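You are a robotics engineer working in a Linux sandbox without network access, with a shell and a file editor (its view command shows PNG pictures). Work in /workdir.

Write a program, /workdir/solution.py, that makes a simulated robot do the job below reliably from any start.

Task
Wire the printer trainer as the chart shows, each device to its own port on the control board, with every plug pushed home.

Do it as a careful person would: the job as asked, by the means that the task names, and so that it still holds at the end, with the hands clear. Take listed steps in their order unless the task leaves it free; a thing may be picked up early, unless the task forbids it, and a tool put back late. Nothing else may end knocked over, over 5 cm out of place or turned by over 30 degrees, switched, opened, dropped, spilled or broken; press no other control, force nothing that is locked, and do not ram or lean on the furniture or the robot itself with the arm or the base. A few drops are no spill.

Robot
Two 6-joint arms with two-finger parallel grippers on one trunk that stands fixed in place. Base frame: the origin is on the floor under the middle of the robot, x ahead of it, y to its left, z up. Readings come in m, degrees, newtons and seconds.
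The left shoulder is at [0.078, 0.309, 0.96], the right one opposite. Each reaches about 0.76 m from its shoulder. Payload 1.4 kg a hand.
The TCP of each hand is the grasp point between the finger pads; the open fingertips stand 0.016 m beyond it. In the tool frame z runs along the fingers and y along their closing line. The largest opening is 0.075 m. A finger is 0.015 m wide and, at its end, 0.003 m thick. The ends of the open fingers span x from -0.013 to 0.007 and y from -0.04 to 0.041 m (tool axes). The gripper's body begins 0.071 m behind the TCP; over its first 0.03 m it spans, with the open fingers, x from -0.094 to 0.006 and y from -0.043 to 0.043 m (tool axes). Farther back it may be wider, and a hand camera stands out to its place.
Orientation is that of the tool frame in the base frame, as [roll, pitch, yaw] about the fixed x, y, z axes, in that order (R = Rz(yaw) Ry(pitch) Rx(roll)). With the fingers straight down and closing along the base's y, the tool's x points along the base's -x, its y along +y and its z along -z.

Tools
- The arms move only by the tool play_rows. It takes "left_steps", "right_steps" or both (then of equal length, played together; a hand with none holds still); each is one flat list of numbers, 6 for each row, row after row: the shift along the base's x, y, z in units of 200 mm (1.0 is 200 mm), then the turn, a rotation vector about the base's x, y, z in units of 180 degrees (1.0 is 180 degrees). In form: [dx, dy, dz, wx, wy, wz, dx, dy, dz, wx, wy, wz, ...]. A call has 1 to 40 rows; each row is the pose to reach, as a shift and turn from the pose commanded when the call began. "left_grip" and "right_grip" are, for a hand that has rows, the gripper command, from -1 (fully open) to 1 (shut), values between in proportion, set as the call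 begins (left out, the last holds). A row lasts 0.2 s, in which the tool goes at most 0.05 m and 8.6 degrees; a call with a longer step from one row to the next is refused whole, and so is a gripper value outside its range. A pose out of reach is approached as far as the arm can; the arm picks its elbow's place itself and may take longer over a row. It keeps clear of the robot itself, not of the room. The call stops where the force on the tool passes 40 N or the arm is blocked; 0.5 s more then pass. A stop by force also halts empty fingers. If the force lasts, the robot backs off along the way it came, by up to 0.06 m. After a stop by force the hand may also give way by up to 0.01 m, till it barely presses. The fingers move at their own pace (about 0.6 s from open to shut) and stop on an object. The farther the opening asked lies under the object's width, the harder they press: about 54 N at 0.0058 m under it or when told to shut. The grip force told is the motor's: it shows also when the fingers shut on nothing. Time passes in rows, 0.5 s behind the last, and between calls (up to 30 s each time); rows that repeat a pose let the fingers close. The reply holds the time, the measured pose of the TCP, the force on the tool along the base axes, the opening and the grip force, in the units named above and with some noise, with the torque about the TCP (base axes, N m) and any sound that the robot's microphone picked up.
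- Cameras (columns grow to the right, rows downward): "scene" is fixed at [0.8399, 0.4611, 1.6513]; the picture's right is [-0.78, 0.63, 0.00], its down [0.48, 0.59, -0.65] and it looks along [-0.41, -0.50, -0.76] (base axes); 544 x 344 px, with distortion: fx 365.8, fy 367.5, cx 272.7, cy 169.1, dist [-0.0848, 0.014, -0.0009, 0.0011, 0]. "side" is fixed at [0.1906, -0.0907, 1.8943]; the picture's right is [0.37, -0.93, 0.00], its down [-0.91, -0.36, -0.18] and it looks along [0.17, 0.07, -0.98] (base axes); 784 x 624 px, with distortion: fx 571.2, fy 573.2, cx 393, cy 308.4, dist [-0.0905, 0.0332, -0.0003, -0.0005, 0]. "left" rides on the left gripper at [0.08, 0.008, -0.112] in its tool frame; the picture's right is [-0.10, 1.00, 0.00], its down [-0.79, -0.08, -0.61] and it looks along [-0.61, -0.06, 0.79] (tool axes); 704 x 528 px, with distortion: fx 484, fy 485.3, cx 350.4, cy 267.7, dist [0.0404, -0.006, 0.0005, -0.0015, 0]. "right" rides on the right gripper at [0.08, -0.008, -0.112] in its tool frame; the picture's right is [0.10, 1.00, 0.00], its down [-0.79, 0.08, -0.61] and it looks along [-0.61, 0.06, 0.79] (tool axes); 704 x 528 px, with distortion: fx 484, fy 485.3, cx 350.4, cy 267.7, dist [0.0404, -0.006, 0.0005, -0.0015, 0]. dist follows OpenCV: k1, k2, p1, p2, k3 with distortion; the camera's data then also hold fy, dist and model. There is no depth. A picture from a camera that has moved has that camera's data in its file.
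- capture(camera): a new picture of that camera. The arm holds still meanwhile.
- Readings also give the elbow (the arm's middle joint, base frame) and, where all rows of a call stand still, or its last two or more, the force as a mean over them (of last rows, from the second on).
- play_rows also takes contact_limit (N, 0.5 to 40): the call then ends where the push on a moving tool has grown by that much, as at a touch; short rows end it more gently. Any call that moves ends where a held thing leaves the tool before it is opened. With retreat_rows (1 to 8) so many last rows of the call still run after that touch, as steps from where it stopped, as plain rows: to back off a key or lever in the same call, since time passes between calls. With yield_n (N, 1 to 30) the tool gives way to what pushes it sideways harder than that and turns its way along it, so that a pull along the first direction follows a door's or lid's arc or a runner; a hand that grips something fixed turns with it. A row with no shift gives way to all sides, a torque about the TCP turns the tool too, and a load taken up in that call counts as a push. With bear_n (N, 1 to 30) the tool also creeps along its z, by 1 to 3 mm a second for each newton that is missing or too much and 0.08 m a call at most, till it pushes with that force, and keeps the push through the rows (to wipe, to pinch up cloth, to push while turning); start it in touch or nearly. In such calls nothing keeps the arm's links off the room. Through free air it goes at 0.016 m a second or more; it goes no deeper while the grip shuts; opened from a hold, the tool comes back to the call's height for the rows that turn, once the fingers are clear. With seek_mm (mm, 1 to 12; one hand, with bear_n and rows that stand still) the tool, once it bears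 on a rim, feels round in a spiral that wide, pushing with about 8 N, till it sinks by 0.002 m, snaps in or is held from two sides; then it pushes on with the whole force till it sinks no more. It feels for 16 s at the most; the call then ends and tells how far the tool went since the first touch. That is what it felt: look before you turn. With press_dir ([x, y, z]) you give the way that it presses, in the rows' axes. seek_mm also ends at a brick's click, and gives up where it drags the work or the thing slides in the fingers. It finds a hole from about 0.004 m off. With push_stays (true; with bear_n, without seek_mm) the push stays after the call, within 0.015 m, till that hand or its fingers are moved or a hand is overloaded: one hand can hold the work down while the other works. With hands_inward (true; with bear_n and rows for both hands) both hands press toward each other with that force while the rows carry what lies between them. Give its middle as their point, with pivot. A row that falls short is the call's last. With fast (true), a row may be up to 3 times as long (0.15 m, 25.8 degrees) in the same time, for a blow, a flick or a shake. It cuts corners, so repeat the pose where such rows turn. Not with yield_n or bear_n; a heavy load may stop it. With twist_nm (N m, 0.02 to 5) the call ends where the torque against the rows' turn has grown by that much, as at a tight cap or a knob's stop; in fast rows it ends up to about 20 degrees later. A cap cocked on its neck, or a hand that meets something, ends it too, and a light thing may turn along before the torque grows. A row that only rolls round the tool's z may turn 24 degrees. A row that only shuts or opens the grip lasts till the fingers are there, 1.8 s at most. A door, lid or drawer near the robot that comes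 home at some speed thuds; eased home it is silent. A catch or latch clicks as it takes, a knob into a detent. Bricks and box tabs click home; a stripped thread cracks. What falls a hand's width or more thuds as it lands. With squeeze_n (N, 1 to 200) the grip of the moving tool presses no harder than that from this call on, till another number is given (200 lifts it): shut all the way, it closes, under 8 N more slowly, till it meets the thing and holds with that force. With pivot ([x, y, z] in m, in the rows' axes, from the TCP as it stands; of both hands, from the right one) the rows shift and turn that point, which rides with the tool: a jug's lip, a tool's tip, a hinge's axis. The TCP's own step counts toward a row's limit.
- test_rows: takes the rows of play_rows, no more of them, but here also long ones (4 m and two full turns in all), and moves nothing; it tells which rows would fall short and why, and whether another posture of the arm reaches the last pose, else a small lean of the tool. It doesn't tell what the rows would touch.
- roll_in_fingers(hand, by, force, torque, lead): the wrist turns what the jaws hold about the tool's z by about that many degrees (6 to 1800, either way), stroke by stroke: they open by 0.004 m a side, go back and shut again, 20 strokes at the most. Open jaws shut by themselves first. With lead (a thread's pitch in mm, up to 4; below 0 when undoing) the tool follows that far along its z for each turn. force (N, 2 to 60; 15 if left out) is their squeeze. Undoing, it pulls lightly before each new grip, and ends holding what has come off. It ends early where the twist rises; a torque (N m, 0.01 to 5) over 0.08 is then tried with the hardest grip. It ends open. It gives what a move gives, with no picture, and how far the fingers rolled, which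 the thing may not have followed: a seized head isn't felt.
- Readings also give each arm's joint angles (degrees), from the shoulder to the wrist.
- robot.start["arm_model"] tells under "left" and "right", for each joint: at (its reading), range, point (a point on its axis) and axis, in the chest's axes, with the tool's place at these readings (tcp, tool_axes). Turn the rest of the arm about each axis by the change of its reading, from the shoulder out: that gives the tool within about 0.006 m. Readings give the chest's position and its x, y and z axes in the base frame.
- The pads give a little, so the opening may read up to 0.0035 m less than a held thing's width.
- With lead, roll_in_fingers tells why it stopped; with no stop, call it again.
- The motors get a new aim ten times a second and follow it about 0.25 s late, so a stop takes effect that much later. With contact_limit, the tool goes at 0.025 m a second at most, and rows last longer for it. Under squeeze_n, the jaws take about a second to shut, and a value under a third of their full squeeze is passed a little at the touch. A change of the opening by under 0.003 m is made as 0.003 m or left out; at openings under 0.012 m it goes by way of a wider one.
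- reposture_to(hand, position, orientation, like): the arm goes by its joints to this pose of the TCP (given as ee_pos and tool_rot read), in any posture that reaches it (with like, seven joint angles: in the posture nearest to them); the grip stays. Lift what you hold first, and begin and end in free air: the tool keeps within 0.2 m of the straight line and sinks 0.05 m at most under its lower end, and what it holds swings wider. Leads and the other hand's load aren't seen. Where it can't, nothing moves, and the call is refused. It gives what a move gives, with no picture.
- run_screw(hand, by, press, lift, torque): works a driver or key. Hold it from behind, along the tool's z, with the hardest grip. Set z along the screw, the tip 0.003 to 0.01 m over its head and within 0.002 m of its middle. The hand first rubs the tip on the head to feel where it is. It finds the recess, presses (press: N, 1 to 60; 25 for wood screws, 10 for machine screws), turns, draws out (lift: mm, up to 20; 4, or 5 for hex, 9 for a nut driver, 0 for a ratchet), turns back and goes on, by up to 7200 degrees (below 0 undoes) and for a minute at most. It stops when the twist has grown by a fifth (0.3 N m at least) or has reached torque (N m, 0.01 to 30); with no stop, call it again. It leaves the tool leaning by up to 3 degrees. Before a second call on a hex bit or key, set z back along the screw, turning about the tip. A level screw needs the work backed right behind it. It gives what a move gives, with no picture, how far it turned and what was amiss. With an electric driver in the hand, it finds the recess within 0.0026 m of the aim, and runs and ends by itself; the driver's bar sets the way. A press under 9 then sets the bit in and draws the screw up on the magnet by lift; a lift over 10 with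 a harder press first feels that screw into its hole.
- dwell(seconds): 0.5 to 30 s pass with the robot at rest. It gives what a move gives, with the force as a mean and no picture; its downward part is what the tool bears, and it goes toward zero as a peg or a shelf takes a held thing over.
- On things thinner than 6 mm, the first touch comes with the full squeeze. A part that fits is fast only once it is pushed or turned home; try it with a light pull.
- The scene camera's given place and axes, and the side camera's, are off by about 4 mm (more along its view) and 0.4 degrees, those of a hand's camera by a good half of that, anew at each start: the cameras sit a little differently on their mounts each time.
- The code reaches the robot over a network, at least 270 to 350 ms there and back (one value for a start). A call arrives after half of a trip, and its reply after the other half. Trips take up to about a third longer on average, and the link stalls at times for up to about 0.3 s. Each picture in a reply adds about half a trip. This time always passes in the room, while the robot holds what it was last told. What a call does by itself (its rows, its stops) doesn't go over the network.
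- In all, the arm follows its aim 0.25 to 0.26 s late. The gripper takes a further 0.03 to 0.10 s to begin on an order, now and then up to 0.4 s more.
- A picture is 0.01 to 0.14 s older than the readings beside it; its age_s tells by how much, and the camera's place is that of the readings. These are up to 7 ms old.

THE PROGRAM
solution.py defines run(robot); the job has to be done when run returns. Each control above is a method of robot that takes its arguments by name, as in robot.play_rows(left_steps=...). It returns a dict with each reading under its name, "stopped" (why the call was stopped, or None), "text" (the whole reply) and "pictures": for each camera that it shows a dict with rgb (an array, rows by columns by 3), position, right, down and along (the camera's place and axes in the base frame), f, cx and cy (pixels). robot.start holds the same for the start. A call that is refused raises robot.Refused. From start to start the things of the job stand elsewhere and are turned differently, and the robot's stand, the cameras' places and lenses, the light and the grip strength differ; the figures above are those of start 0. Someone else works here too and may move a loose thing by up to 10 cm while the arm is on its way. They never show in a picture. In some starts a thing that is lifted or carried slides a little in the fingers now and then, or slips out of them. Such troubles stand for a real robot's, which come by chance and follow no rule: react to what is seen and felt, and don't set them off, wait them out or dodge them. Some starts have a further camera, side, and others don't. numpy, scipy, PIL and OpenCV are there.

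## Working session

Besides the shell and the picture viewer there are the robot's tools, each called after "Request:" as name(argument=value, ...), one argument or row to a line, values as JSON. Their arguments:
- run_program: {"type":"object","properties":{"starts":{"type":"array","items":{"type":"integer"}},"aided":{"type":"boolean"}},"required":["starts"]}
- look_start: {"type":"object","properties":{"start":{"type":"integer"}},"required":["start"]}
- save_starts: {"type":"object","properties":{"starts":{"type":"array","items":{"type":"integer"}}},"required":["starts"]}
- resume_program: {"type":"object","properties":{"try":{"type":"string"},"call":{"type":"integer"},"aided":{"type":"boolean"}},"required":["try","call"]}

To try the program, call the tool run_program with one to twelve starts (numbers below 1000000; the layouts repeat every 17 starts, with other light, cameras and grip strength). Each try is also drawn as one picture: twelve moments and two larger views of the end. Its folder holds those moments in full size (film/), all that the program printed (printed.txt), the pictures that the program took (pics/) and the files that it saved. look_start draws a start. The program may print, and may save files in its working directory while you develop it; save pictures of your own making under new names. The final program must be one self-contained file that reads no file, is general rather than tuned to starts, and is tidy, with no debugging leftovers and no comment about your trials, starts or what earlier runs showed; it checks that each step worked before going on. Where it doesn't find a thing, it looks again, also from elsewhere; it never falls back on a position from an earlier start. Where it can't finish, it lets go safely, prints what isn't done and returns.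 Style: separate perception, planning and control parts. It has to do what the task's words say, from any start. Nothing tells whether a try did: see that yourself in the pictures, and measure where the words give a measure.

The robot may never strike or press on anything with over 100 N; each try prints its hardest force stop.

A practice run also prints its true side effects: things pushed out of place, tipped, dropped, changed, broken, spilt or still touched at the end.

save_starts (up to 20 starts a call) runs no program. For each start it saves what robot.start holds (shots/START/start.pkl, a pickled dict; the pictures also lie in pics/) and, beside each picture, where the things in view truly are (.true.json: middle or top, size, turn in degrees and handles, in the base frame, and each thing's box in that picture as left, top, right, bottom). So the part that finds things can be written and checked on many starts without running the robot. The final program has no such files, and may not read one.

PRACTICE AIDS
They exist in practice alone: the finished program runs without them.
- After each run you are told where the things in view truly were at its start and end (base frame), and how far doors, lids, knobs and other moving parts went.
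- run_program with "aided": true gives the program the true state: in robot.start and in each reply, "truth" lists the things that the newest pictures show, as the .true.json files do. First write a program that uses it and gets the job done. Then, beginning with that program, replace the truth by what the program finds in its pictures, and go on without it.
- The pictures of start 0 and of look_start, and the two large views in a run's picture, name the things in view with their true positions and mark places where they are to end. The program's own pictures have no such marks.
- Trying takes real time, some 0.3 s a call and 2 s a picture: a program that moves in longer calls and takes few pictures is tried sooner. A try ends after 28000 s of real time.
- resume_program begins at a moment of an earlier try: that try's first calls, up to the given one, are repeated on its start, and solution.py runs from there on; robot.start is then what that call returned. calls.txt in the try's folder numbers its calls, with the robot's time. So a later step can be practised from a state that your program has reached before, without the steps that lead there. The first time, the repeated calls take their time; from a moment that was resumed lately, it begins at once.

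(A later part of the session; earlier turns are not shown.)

View /tmp/a.png

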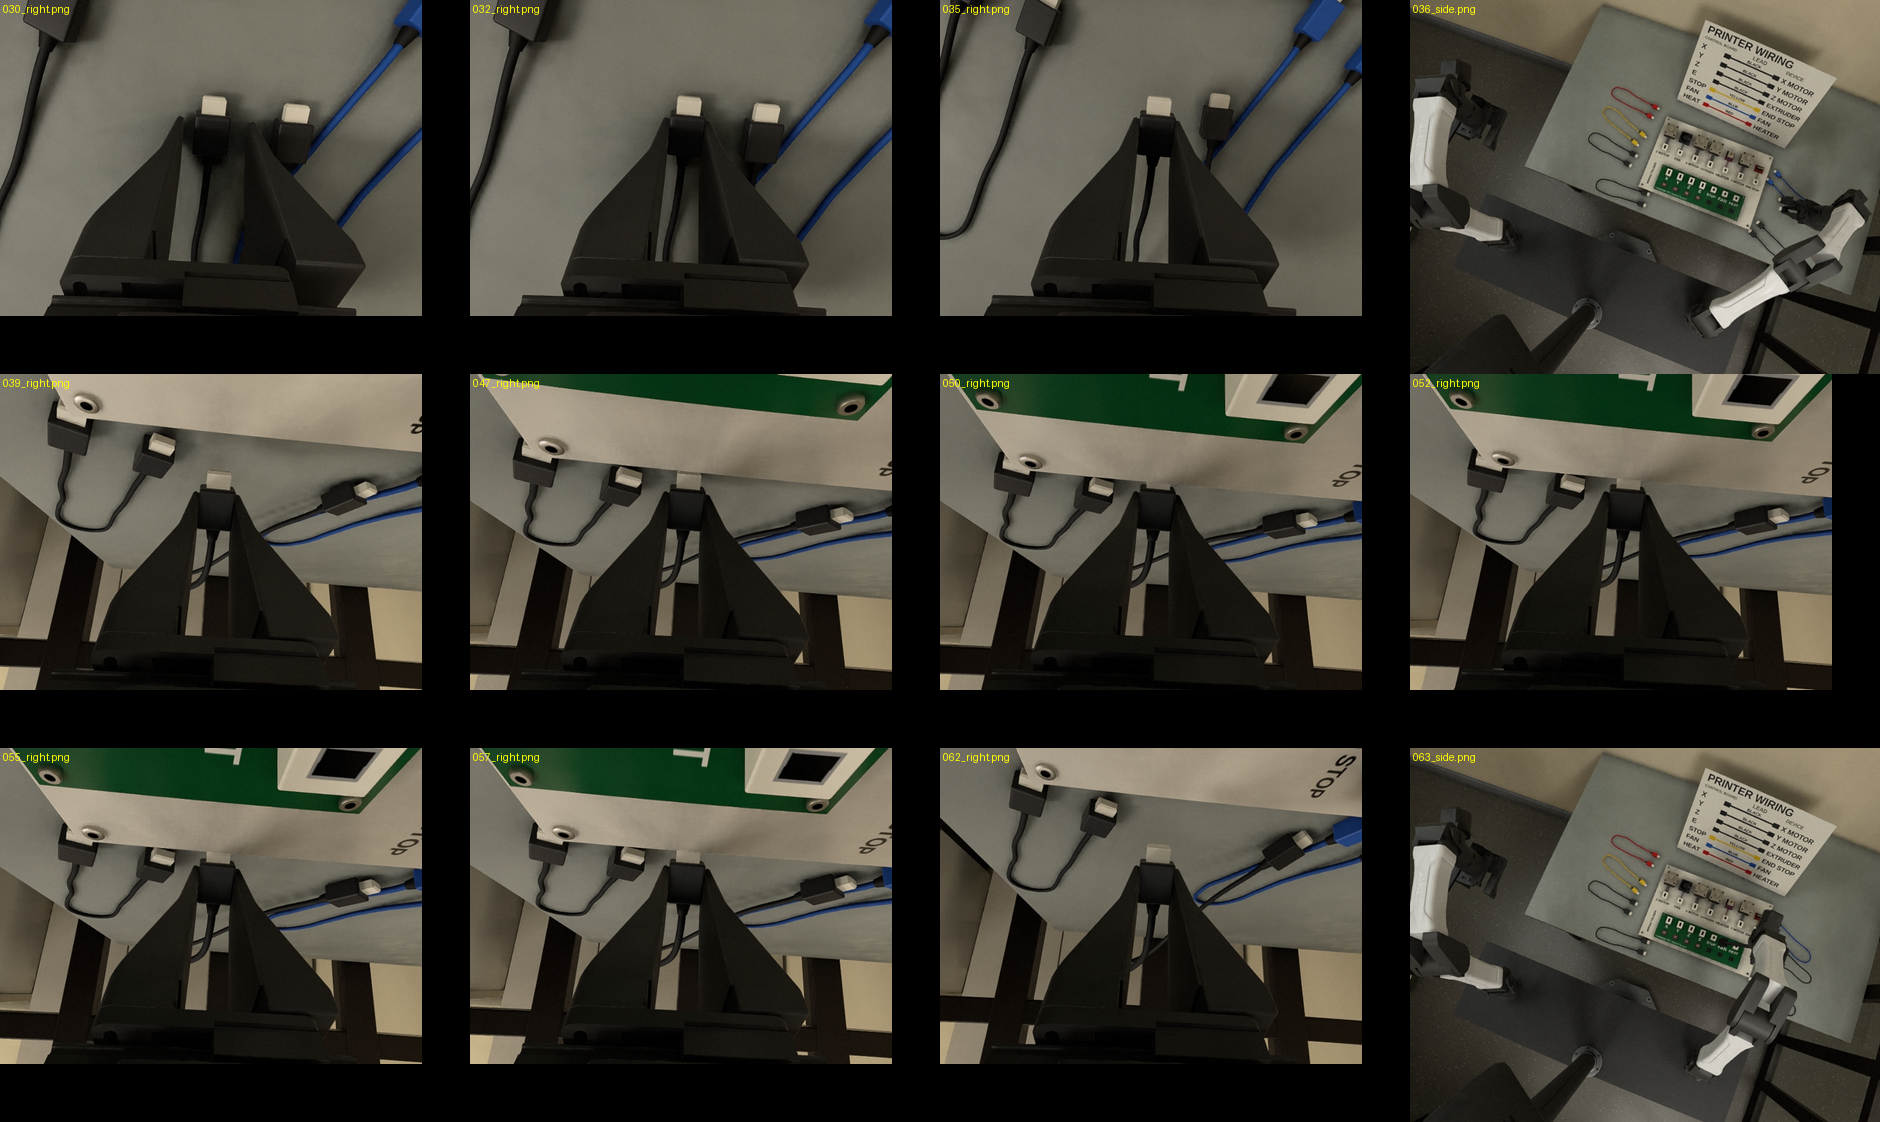

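```bash
cd /workdir; ls; ls dev runs; wc -l dev/*.py; cat dev/base.py dev/kin.py dev/bot2.py dev/cam.py
```

```text
dev
pics
runs
shots
solution.py
start0
dev:
base.py
bot2.py
cam.py
e1.py
e2.py
e3.py
e4.py
e5.py
kin.py
mk.sh
mont.py
rig.py
t1.py
t2.py
t3.py
t4.py
t5.py
t6.py
t7.py
t8.py
t9.py
track.py
trainers.pkl

runs:
002_start0
003_start0
004_start0
004_start17
005_start0
006_start0
007_start0
008_start0
   39 dev/base.py
   32 dev/bot2.py
   17 dev/cam.py
   13 dev/e1.py
   15 dev/e2.py
   14 dev/e3.py
   19 dev/e4.py
   22 dev/e5.py
   35 dev/kin.py
   10 dev/mont.py
  101 dev/rig.py
   18 dev/t1.py
   14 dev/t2.py
   16 dev/t3.py
   20 dev/t4.py
   13 dev/t5.py
   24 dev/t6.py
   24 dev/t7.py
   24 dev/t8.py
   10 dev/t9.py
   70 dev/track.py
  550 total
import numpy as np, time, pickle
from scipy.spatial.transform import Rotation as Rot

def pose_of(r, hand):
    T=np.eye(4); T[:3,3]=r[hand+'_ee_pos']; T[:3,:3]=Rot.from_euler('xyz',r[hand+'_tool_rot'],degrees=True).as_matrix(); return T
def mk(p,R):
    T=np.eye(4); T[:3,3]=p; T[:3,:3]=R; return T
def rz(a): return Rot.from_euler('z',a,degrees=True).as_matrix()
def ry(a): return Rot.from_euler('y',a,degrees=True).as_matrix()
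def rx(a): return Rot.from_euler('x',a,degrees=True).as_matrix()
DOWN=np.diag([-1.,1,-1])
def orient(yaw,tilt):
    # tilt>0: body side (-x) down, camera goes over the tcp
    return rz(yaw)@DOWN@ry(tilt)
class Bot:
    def __init__(s,robot):
        s.robot=robot; s.r=robot.start; s.cmd={h:pose_of(s.r,h) for h in ('left','right')}; s.log=[]
    def keep(s,r,tag=''):
        s.r=r; s.log.append((tag,{k:v for k,v in r.items()}))
        return r
    def rows(s,hand,T,step=0.04,ang=7.5,hold=1):
        A=s.cmd[hand]; d=T[:3,3]-A[:3,3]; w=Rot.from_matrix(T[:3,:3]@A[:3,:3].T).as_rotvec()
        n=max(1,int(np.ceil(max(np.linalg.norm(d)/step,np.degrees(np.linalg.norm(w))/ang))))
        rows=[np.r_[d*k/n/0.2,w*k/n/np.pi] for k in range(1,n+1)]
        rows+= [rows[-1]]*hold
        return [float(x) for x in np.concatenate(rows)]
    def move(s,hand,T,grip=None,step=0.04,ang=7.5,hold=1,tag='',**kw):
        a={hand+'_steps':s.rows(hand,T,step,ang,hold)}
        if grip is not None: a[hand+'_grip']=grip
        t=time.time()
        r=s.keep(s.robot.play_rows(**a,**kw),tag)
        s.cmd[hand]=T.copy()
        M=pose_of(r,hand)
        print(tag,hand,'t',r['time_s'],'err mm',np.round((M[:3,3]-T[:3,3])*1e3,1),'deg',np.round(np.degrees(Rot.from_matrix(M[:3,:3]@T[:3,:3].T).as_rotvec()),2),'F',r[hand+'_ft_force'],'gap',r[hand+'_finger_gap'],'q',r[hand+'_joint angles'],'stop',r['stopped'],'pics',list(r.get('pictures',{})),'real %.1f'%(time.time()-t))
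        return r
    def cap(s,cam,tag=''):
        return s.keep(s.robot.capture(camera=cam),tag)
    def save(s,name='log.pkl'):
        pickle.dump(s.log,open(name,'wb'))
JOINTS=[0,1,3,4,5,6]
def rotm(w):
    th=np.linalg.norm(w)
    if th<1e-12: return np.eye(3)
    k=w/th; K=np.array([[0,-k[2],k[1]],[k[2],0,-k[0]],[-k[1],k[0],0]])
    return np.eye(3)+np.sin(th)*K+(1-np.cos(th))*K@K
def rotv(R): return Rot.from_matrix(R).as_rotvec()
class Kin:
    def __init__(s,start,hand):
        m=start['arm_model'][hand]; C=np.array(start['chest axes']).T; c=np.array(start['chest position'])
        C=np.eye(3); c=np.round(c,3)
        s.at=np.radians(m['at'])[JOINTS]; s.lim=np.radians(m['range'])[JOINTS]
        s.pt=np.array(m['point'])[JOINTS]@C.T+c; ax=np.array(m['axis'])[JOINTS]@C.T; s.ax=ax/np.linalg.norm(ax,axis=1)[:,None]
        U,_,V=np.linalg.svd(C@np.array(m['tool_axes']).T)
        s.T0=mk(C@np.array(m['tcp'])+c,U@V)
    def fk(s,q,full=False):
        R=np.eye(3); t=np.zeros(3); P=[];A=[]
        for i in range(6):
            P.append(R@s.pt[i]+t); A.append(R@s.ax[i])
            Ri=rotm(s.ax[i]*(q[i]-s.at[i])); t=t+R@(s.pt[i]-Ri@s.pt[i]); R=R@Ri
        T=mk(R@s.T0[:3,3]+t,R@s.T0[:3,:3])
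        if not full: return T
        P=np.array(P);A=np.array(A)
        return T,np.vstack([np.cross(A,T[:3,3]-P).T,A.T]),P
    def ik(s,T,q,iters=40,clip=True):
        q=q.copy()
        for _ in range(iters):
            M,J,_=s.fk(q,True); e=np.r_[T[:3,3]-M[:3,3],0.2*rotv(T[:3,:3]@M[:3,:3].T)]
            if np.linalg.norm(e)<2e-5: return q
            J[3:]*=0.2
            d=np.linalg.solve(J.T@J+1e-5*np.eye(6),J.T@e); d*=min(1,0.4/np.abs(d).max())
            q+=d
            if clip: q=np.clip(q,s.lim[:,0],s.lim[:,1])
        return None
def joints(r,hand): return np.radians(r[hand+'_joint angles'])[JOINTS]
class Bot2(Bot):
    def __init__(s,robot):
        super().__init__(robot)
        s.kin={h:Kin(robot.start,h) for h in ('left','right')} if 'arm_model' in robot.start else None
        s.q={h:joints(robot.start,h) for h in ('left','right')}
    def solve(s,hand,T):
        k=s.kin[hand]
        for q0 in (s.q[hand],np.radians([0,50,90,40,90,0])):
            q=k.ik(T,q0)
            if q is not None and np.all(q>k.lim[:,0]+0.02) and np.all(q<k.lim[:,1]-0.02): return q
        return None
    def goq(s,hand,q,grip=None,hold=1,tag='',speed=1.0,**kw):
        k=s.kin[hand]; q0=s.q[hand]; A=k.fk(q0)
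        n=1
        while True:
            Ts=[k.fk(q0+(q-q0)*i/n) for i in range(n+1)]
            if all(np.linalg.norm(a[:3,3]-b[:3,3])<0.045*speed and np.linalg.norm(rotv(a[:3,:3]@b[:3,:3].T))<0.14*speed for a,b in zip(Ts,Ts[1:])): break
            n+=1
        rows=[np.r_[(T[:3,3]-A[:3,3])/0.2,rotv(T[:3,:3]@A[:3,:3].T)/np.pi] for T in Ts[1:]]; rows+=[rows[-1]]*hold
        a={hand+'_steps':[float(x) for x in np.concatenate(rows)]}
        if grip is not None: a[hand+'_grip']=grip
        r=s.robot.play_rows(**a,**kw); r['qcmd']=q.copy(); r['hand']=hand; s.keep(r,tag)
        s.q[hand]=q.copy(); s.cmd[hand]=k.fk(q); M=pose_of(r,hand)
        print(tag,hand,'t',r['time_s'],'err',np.round((M[:3,3]-s.cmd[hand][:3,3])*1e3,1),'dq',np.round(np.degrees(joints(r,hand)-q),1),'q',np.round(np.degrees(q)),'F',r[hand+'_ft_force'],'gap',r[hand+'_finger_gap'],r['stopped'],[x for x in r if 'reach' in x or 'sound' in x or 'heard' in x])
        return r
    def go(s,hand,T,**kw):
        q=s.solve(hand,T)
        if q is None: print('UNREACHABLE',hand,np.round(T[:3,3],3)); return None
        return s.goq(hand,q,**kw)
def view(target,dist,yaw,tilt):
    R=orient(yaw,tilt); a=R@np.array([-0.61,0,0.79]); c=np.array(target)-dist*a
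    return mk(c-R@np.array([0.08,0,-0.112]),R)
import cv2
class Cam:
    def __init__(s,p):
        s.rgb=p.get('rgb'); s.K=np.array([[p['f'],0,p['cx']],[0,p.get('fy',p['f']),p['cy']],[0,0,1.]]); s.dist=np.array(p.get('dist',np.zeros(5)),float)
        U,_,V=np.linalg.svd(np.c_[p['right'],p['down'],p['along']]); s.T=mk(p['position'],U@V)
    def proj(s,P,T=None):
        T=s.T if T is None else T
        c=(np.asarray(P,float)-T[:3,3])@T[:3,:3]; z=np.maximum(c[...,2],1e-3); x=c[...,0]/z; y=c[...,1]/z
        r=np.minimum(x*x+y*y,2); k1,k2,p1,p2,k3=s.dist; g=1+r*(k1+r*(k2+r*k3))
        return np.stack([(x*g+2*p1*x*y+p2*(r+2*x*x))*s.K[0,0]+s.K[0,2],(y*g+p1*(r+2*y*y)+2*p2*x*y)*s.K[1,1]+s.K[1,2]],-1)
    def rays(s,uv,T=None):
        T=s.T if T is None else T
        n=cv2.undistortPoints(np.asarray(uv,float).reshape(-1,1,2),s.K,s.dist).reshape(-1,2)
        return np.c_[n,np.ones(len(n))]@T[:3,:3].T
    def onz(s,uv,z,T=None):
        T=s.T if T is None else T
        d=s.rays(uv,T); return T[:3,3]+d*((z-T[2,3])/d[:,2])[:,None]
```

```bash
cd /workdir; cat dev/track.py dev/rig.py dev/e5.py dev/mk.sh
```

```text
from scipy.ndimage import map_coordinates
PAR=dict(zp=12.,px=135.,py=200.,zb=22.1,bx0=-125.1,bx1=-35.05,by=150.,zport=34.75,xport=-56.1,pport=40.,zdev=28.8,xdev=22.95,pdev=55.,hw4=6.3,hw2=4.25,ht=3.15,ow4=10.85,ow2=8.85,ot=8.1,zc=21.,xc=-100.,hc=7.)
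DEVBIG=[1,0,1,1,0,1,0]
def rect(cx,cy,z,hx,hy,sign,step,kind,margin=0.8):
    out=[]
    for ax,(h,o) in enumerate(((hx,hy),(hy,hx))):
        n=max(2,int(round(2*o/step))) if step>0 else int(-step); ts=np.linspace(-o+margin*1.0,o-margin*1.0,n)
        for sg in (-1,1):
            for t in ts:
                p=[cx,cy,z]; p[ax]+=sg*h; p[1-ax]+=t; nn=[0,0,0]; nn[ax]=sg*sign; out.append(p+nn+[kind,sg*(ax+1)])
    return out
def model(p):
    m=rect(0,0,p['zp'],p['px'],p['py'],-1,-40,0,4)+rect((p['bx0']+p['bx1'])/2,0,p['zb'],(p['bx1']-p['bx0'])/2,p['by'],1,-30,1,4)
    for i in range(7):
        y=(3-i)*p['pport']
        m+=rect(p['xport'],y,p['zport'],p['hw4' if i<4 else 'hw2'],p['ht'],1,-4,2,1.2)
        m+=rect(p['xport'],y,p['zport'],p['ow4' if i<4 else 'ow2'],p['ot'],-1,-4,3,2)
        m+=rect(p['xdev'],(3-i)*p['pdev'],p['zdev'],p['hw4' if DEVBIG[i] else 'hw2'],p['ht'],1,-4,4,1.2)
    m=np.array(m); return m[:,:3]/1e3,m[:,3:6],m[:,6].astype(int)
def prep(rgb):
    return np.log(cv2.GaussianBlur(rgb[...,0].astype(np.float32),(0,0),0.7)+12)
def geom(cam,T,P,N,kind):
    uv=cam.proj(P,T); tt=cam.proj(P+np.cross([0,0,1.],N)*5e-4,T)-uv; nn=cam.proj(P+N*5e-4,T)-uv
    n=np.c_[-tt[:,1],tt[:,0]]; n/=np.linalg.norm(n,axis=1)[:,None]+1e-12; n*=np.sign((n*nn).sum(1))[:,None]
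    h,w=cam.rgb.shape[:2]; ok=(uv[:,0]>3)&(uv[:,0]<w-4)&(uv[:,1]>3)&(uv[:,1]<h-4)&(((P-T[:3,3])@T[:3,2])>0.03)
    away=((P-T[:3,3])*N).sum(1)
    ok&=~((kind==3)&(away>0))&~((kind==1)&(away<0))
    return uv,n,ok
def coarse(cam,T,P,N,kind,mask,rad=70,rolls=np.arange(-6,6.1,1.5),shifts=(-0.015,0,0.015)):
    g=cv2.pyrDown(prep(cam.rgb)); gx=cv2.Sobel(g,cv2.CV_32F,1,0)/8; gy=cv2.Sobel(g,cv2.CV_32F,0,1)/8; mg=np.hypot(gx,gy)+1e-6
    r=rad//2; mk_=mask[::2,::2]
    E=[]
    for a in np.arange(16)*np.pi/8:
        e=np.clip(mg/0.12,0,1)*np.clip(((gx*np.cos(a)+gy*np.sin(a))/mg-0.8)*5,0,1)*mk_
        e=cv2.GaussianBlur(cv2.dilate(e.astype(np.float32),np.ones((3,3))),(0,0),1.0); E.append(np.pad(e,2*r+2))
    best=(-1,None)
    for ro in rolls:
      for dz in shifts:
        T2=T@mk([0,0,dz],rz(ro)); uv,n,ok=geom(cam,T2,P,N,kind)
        b=np.round(np.arctan2(n[:,1],n[:,0])/(np.pi/8)).astype(int)%16; acc=np.zeros((2*r+1,2*r+1),np.float32)
        for (u,v),k in zip(np.round(uv[ok]/2).astype(int)+r+2,b[ok]): acc+=E[k][v:v+2*r+1,u:u+2*r+1]
        v,u=np.unravel_index(acc.argmax(),acc.shape)
        if acc.max()>best[0]: best=(acc.max(),T2@mk([0,0,0],rotm(np.array([(v-r)*2/cam.K[0,0],-(u-r)*2/cam.K[0,0],0])/1.15)))
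    return best
def find_edges(g,uv,n,rad,mask):
    t=np.arange(-rad-1,rad+1.01,0.5); pts=uv[:,None]+t[None,:,None]*n[:,None]
    tg=np.c_[-n[:,1],n[:,0]][:,None]
    prof=sum(cv2.remap(g,*(np.moveaxis(pts+k*tg,-1,0).astype(np.float32)),cv2.INTER_LINEAR,borderMode=cv2.BORDER_REPLICATE) for k in (-1,0,1))/3
    d=prof[:,2:]-prof[:,:-2]; tt=t[1:-1]
    pk=(d[:,1:-1]>=d[:,:-2])&(d[:,1:-1]>d[:,2:]); sc=np.where(pk,np.minimum(d[:,1:-1],0.3)*(1-0.5*np.abs(tt[1:-1])/rad),0); i=sc.argmax(1)+1; k=np.arange(len(uv))
    a,b,c=d[k,i-1],d[k,i],d[k,i+1]; off=tt[i]+0.5*0.5*(a-c)/np.minimum(a-2*b+c,-1e-9)
    q=uv+off[:,None]*n; qi=np.clip(np.round(q).astype(int),0,[g.shape[1]-1,g.shape[0]-1])
    return q,(sc.max(1)>0.03)&mask[qi[:,1],qi[:,0]]
def nudge(T,x): return mk(T[:3,3]+x[:3],rotm(x[3:])@T[:3,:3])
def refine(cam,T,P,N,kind,mask,rads=(12,8,6,4,3,2,2),g=None):
    g=prep(cam.rgb) if g is None else g
    for rad in rads:
        uv,n,ok=geom(cam,T,P,N,kind); idx=np.flatnonzero(ok)
        if len(idx)<20: return T,idx,uv[idx],n[idx],np.full(len(idx),9.)
        q,f=find_edges(g,uv[idx],n[idx],rad,mask); idx=idx[f]; q=q[f]
        for _ in range(4):
            res=lambda x:((cam.proj(P[idx],nudge(T,x))-q)*n[idx]).sum(1)
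            r0=res(np.zeros(6)); J=np.stack([(res(np.eye(6)[j]*1e-5)-r0)/1e-5 for j in range(6)],1)
            w=1/(1+(r0/(0.2*rad))**2); T=nudge(T,-np.linalg.solve(J.T@(J*w[:,None])+np.diag([1e4]*3+[100]*3),J.T@(w*r0)))
    return T,idx,q,n[idx],r0
def open_mask(hand):
    m=np.ones((528,704),np.uint8)
    if hand=='right': pl=[[(228,180),(240,190),(212,425),(362,430),(362,498),(474,500),(470,250),(482,203),(498,203),(545,265),(704,400),(704,528),(0,528),(0,385),(170,240)]]
    else: pl=[[(215,200),(235,235),(232,495),(350,495),(350,425),(495,418),(466,185),(485,178),(535,235),(704,370),(704,528),(0,528),(0,410),(160,265)]]
    cv2.fillPoly(m,[np.array(p) for p in pl],0); return m>0
LAG=np.radians([0.3,1.45,0.9,0.75,0.95,0.87]); BIAS=np.radians([0,0.15,0,0.05,-0.08,0])
GRIP=np.array([-0.002,0,0.009])
def cam_mount(hand):
    sg=1 if hand=='right' else -1
    a=np.array([-0.6095,0.061*sg,0.7905]); ri=np.array([0.0995*sg,0.995,0]); U,_,Vt=np.linalg.svd(np.c_[ri,np.cross(a,ri),a]); return mk([0.08,-0.008*sg,-0.112],U@Vt)
inv=np.linalg.inv
def diff(A,B): return np.r_[A[:3,3]-B[:3,3],rotv(A[:3,:3]@B[:3,:3].T)]
class Rig:
    """arm with error model; state x: off6 flex6 play6 mount6 trainer4"""
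    def __init__(s,robot,hand,start,B):
        s.robot=robot; s.hand=hand; s.k=Kin(start,hand); s.TC=cam_mount(hand); s.B0=B
        s.x=np.r_[np.zeros(6),np.radians([0,0.05,-0.1,0.55,0.4,0]),np.radians([0.2,0.07,0.02,0.1,0.1,0.1]),np.zeros(10)]
        s.P=np.diag(np.r_[np.radians([1.5,1.5,1.5,2.5,3,3]),np.radians([0.01,0.1,0.15,0.4,0.4,0.1]),np.radians([0.1]*6),[0.002]*3,np.radians([0.25]*3),0.006,0.006,0.004,0.007]**2)
        s.read(robot.start); s.cmd=s.q.copy(); s.log=[]
    def read(s,r):
        s.r=r; q=joints(r,s.hand); q2=s.k.ik(pose_of(r,s.hand),q,clip=False); s.q=q if q2 is None or np.abs(q2-q).max()>0.005 else (q+q2)/2
    def grav(s,q):
        T,J,P=s.k.fk(q,True); A=J[3:].T
        coms=[(P[1]+P[2])/2,(P[2]+P[3])/2,(P[3]+P[4])/2,(T@[-0.044,0,-0.11,1])[:3]]; ms=[1.47,0.98,0.47,1.0]; first=[1,2,3,5]
        return np.array([sum(m*np.cross(c-P[j],[0,0,-9.81])@A[j] for c,m,f in zip(coms,ms,first) if j<=f) for j in range(6)])
    def err(s,q,d,x=None,g=None):
        x=s.x if x is None else x; g=s.grav(q) if g is None else g
        return x[:6]+x[6:12]*g-x[12:18]*d
    def side(s): return np.clip((s.cmd-s.q)/(0.6*LAG),-1,1)
    def B(s,x=None):
        x=s.x if x is None else x; return nudge(s.B0,np.r_[x[24:27],0,0,x[27]])
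    def tool(s,q=None,d=None,x=None,g=None):
        q=s.q if q is None else q; d=s.side() if d is None else d
        return inv(s.B(x))@s.k.fk(q+s.err(q,d,x,g))
    def mount(s,x=None):
        x=s.x if x is None else x; return s.TC@nudge(np.eye(4),x[18:24])
    def solve(s,T,q0=None):
        for q0 in (s.q if q0 is None else q0,np.radians([0,50,70,60,90,80]),np.radians([0,50,70,60,90,-80])):
            q=s.k.ik(s.B()@T,q0,60)
            if q is not None:
                q=q-s.err(q,0)
                if np.all(q>s.k.lim[:,0]+0.03) and np.all(q<s.k.lim[:,1]-0.03): return q
    def look(s,first=False,mask=None):
        r=s.robot.capture(camera=s.hand); cam=Cam(r['pictures'][s.hand]); s.truth=r.get('truth'); s.cam=cam
        q=s.k.ik(cam.T@inv(s.TC),s.q,clip=False); s.q=q; d=s.side(); g=s.grav(q)
        h=lambda x:s.tool(q,d,x,g)@s.mount(x)
        T0=h(s.x); P,N,kind=MODEL; m=open_mask(s.hand) if mask is None else mask
        T=coarse(cam,T0,P,N,kind,m)[1] if first else T0
        T,idx,e,n,r0=refine(cam,T,P,N,kind,m,rads=(8,6,4,3))
        T,idx,e,n,r0=refine(cam,T,P,N,kind,m,rads=(2,2),g=cv2.GaussianBlur(cam.rgb[...,0].astype(np.float32),(0,0),0.6)/100)
        good=np.abs(r0)<0.7; inn=np.zeros(6)
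        if good.sum()>60:
            J=np.stack([((cam.proj(P[idx],nudge(T,np.eye(6)[j]*1e-5))-cam.proj(P[idx],T))*n).sum(1)/1e-5 for j in range(6)],1)[good]
            R=inv(J.T@J/1.0**2+np.eye(6)*1e2)
            for it in range(3 if first else 1):
                if it==0: x0=s.x.copy()
                Tx=h(s.x); H=np.stack([diff(h(s.x+np.eye(28)[j]*1e-6),Tx)/1e-6 for j in range(28)],1)
                S=H@s.P@H.T+R+H[:,:6]@H[:,:6].T*np.radians(0.06)**2; K=s.P@H.T@inv(S); s.x=x0+K@(diff(T,Tx)+H@(s.x-x0))
            s.P=s.P-K@S@K.T; inn=diff(T@mk([0,0,0.14],np.eye(3)),T0@mk([0,0,0.14],np.eye(3))); s.seen=T
        else: s.seen=h(s.x)
        print('look good',good.sum(),'innov mm',np.round(inn[:3]*1e3,1),'deg',np.round(np.degrees(inn[3:]),2))
        s.log.append(dict(pic=r['pictures'][s.hand],T=s.seen,mount=s.mount(),B=s.B(),truth=s.truth,gap=s.r[s.hand+'_finger_gap']))
        return cam
    def play(s,cmds,grip=None,hold=2,**kw):
        A=s.k.fk(s.cmd); out=[]; prev=s.cmd
        for c in cmds:
            e=diff(s.k.fk(c),s.k.fk(prev)); n=int(max(np.linalg.norm(e[:3])/0.042,np.linalg.norm(e[3:])/0.13,np.abs(c-prev).max()/0.15))+1
            out+=[prev+(c-prev)*(i+1)/n for i in range(n)]; prev=c
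        out+=[prev]*hold
        for i in range(0,len(out),40):
            A=s.k.fk(s.cmd); a={s.hand+'_steps':[float(v) for c in out[i:i+40] for v in diff(s.k.fk(c),A)/([0.2]*3+[np.pi]*3)]}
            if grip is not None: a[s.hand+'_grip']=grip
            r=s.robot.play_rows(**a,**kw); s.cmd=out[i:i+40][-1].copy(); s.read(r)
        extra={k:v for k,v in r.items() if k not in ('text','pictures','truth','stopped','time_s') and not k.startswith(('left_','right_','chest')) and 'allow a turn' not in k}
        if r['stopped'] or extra: print('   >>',r['stopped'],extra)
        return r
    def follow(s,qs,**kw):
        cmds=[]; at=s.q.copy(); d=np.zeros(6)
        for q in qs:
            mv=np.abs(q-at)>np.radians(0.12); d=np.where(mv,np.sign(q-at),d); at=np.where(mv,q,at); cmds.append(np.clip(at+d*LAG-BIAS,s.k.lim[:,0]+0.005,s.k.lim[:,1]-0.005))
        return s.play(cmds,**kw)
    def go(s,T,**kw):
        q=s.solve(T); assert q is not None,'unreachable'
        n=int(np.abs(q-s.q).max()/0.1)+2; r=s.follow([s.q+(q-s.q)*(i+1)/n for i in range(n)],**kw); s.report('go',T); return r
    def line(s,T,step=0.008,**kw):
        A=s.tool(); e=diff(T,A); n=int(max(np.linalg.norm(e[:3])/step,np.linalg.norm(e[3:])/(step*8)))+1; qs=[]; q=s.q
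        for i in range(n):
            q=s.solve(nudge(A,e*(i+1)/n),q); assert q is not None,'unreachable'; qs.append(q)
        r=s.follow(qs,**kw); s.report('line',T); return r
    def report(s,tag,T):
        e=diff(s.tool(),T); print(tag,'t',s.r['time_s'],'err',np.round(e[:3]*1e3,1),np.round(np.degrees(e[3:]),1),'F',s.r[s.hand+'_ft_force'],'gap',s.r[s.hand+'_finger_gap'],s.r[s.hand+'_gripper_force'],'lag',np.round(np.degrees(s.cmd-s.q),1))
    def settle(s,T,tol=0.001,n=5):
        for i in range(n):
            e=diff(T,s.tool())
            if np.linalg.norm(e[:3])<tol: return
            dq=np.linalg.solve(s.k.fk(s.q,True)[1],e); lag=s.cmd-s.q; sg=np.sign(dq); mv=np.abs(dq)>np.radians([0.05,0.07,0.1,0.12,0.15,0.4])
            push=np.maximum(lag*sg,0.85*LAG-BIAS*sg)
            s.play([np.where(mv,s.q+dq+sg*push,s.q+np.clip(lag,-0.5*LAG,0.5*LAG))],hold=1); s.report(' settle',T)
    def jaws(s,gap,hold=3,**kw):
        r=s.play([],grip=float(np.clip(1-2*gap/0.075,-1,1)),hold=hold,**kw); print('jaws',r[s.hand+'_finger_gap'],r[s.hand+'_gripper_force']); return r
MODEL=model(PAR)
def at(p,R,pt=GRIP): return mk(np.array(p)-R@pt,R)
def shift(T,d): return mk(T[:3,3]+d,T[:3,:3])
def plugs(rig,near,n=1):
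    L=sorted([t for t in rig.truth if 'plug' in t['name']],key=lambda t:np.linalg.norm(np.array(t['centre'])-near))
    return [(t['centre'],t['yaw'],t['tilt']) for t in L[:n]]
import sys
def run(robot):
    sys.stdout=open('out.txt','w',buffering=1)
    B=mk([0.51,-0.19,0.74],np.eye(3)); a=Rig(robot,'right',robot.start,B)
    try:
        a.go(shift(a.tool(),[0.05,0.1,-0.04]))
        for t,d,yaw,tilt in [((-0.05,0,0.025),0.3,0,0),((-0.03,-0.08,0.025),0.26,80,-10),((-0.03,-0.1,0.025),0.26,-80,-10),((-0.03,-0.13,0.025),0.25,-90,20)]:
            a.go(view(t,d,yaw,tilt),hold=3); a.look(True)
        R=orient(-90,15); p=np.array([0.472,-0.474,0.7475])-B[:3,3]; T=at(p,R)
        a.go(shift(T,[0,0,0.05])); a.look(); a.jaws(0.032)
        a.line(shift(T,[0,0,0.018])); a.settle(shift(T,[0,0,0.018])); a.look()
        a.line(shift(T,[0,0,0.002]),step=0.004); a.settle(shift(T,[0,0,0.002]),0.0015); a.look()
        a.jaws(0,hold=8,squeeze_n=6); a.look()
        a.line(shift(T,[0,0,0.05])); a.look(); print(plugs(a,p+B[:3,3],3)); robot.capture(camera='side')
        R=orient(-90,-35); W=np.array([-0.07,-0.2,0])
        a.line(at(W+[0,-0.03,0.04],R),step=0.02); a.look()
        a.line(at(W+[0,-0.025,0.022],R)); a.settle(at(W+[0,-0.025,0.022],R)); a.look(); print(plugs(a,W+B[:3,3]))
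        for dy,z in ((-0.014,0.023),(-0.008,0.025),(-0.003,0.026),(0.001,0.026)):
            a.line(at(W+[0,dy,z],R),step=0.002); a.look(); print(plugs(a,W+B[:3,3]))
        a.line(at(W+[0,-0.008,0.03],R)); a.jaws(0,squeeze_n=200); a.line(at(W+[0,-0.01,0.06],R)); a.look(); print(plugs(a,W+B[:3,3],3)); robot.capture(camera='side')
    finally:
        pickle.dump(a.log,open('log.pkl','wb')); a.robot=None; a.log=[]; pickle.dump(dict(x=a.x,P=a.P,cmd=a.cmd),open('state.pkl','wb'))
cd /workdir; cat dev/base.py dev/kin.py dev/bot2.py dev/cam.py dev/track.py dev/rig.py "$@" > solution.py
```

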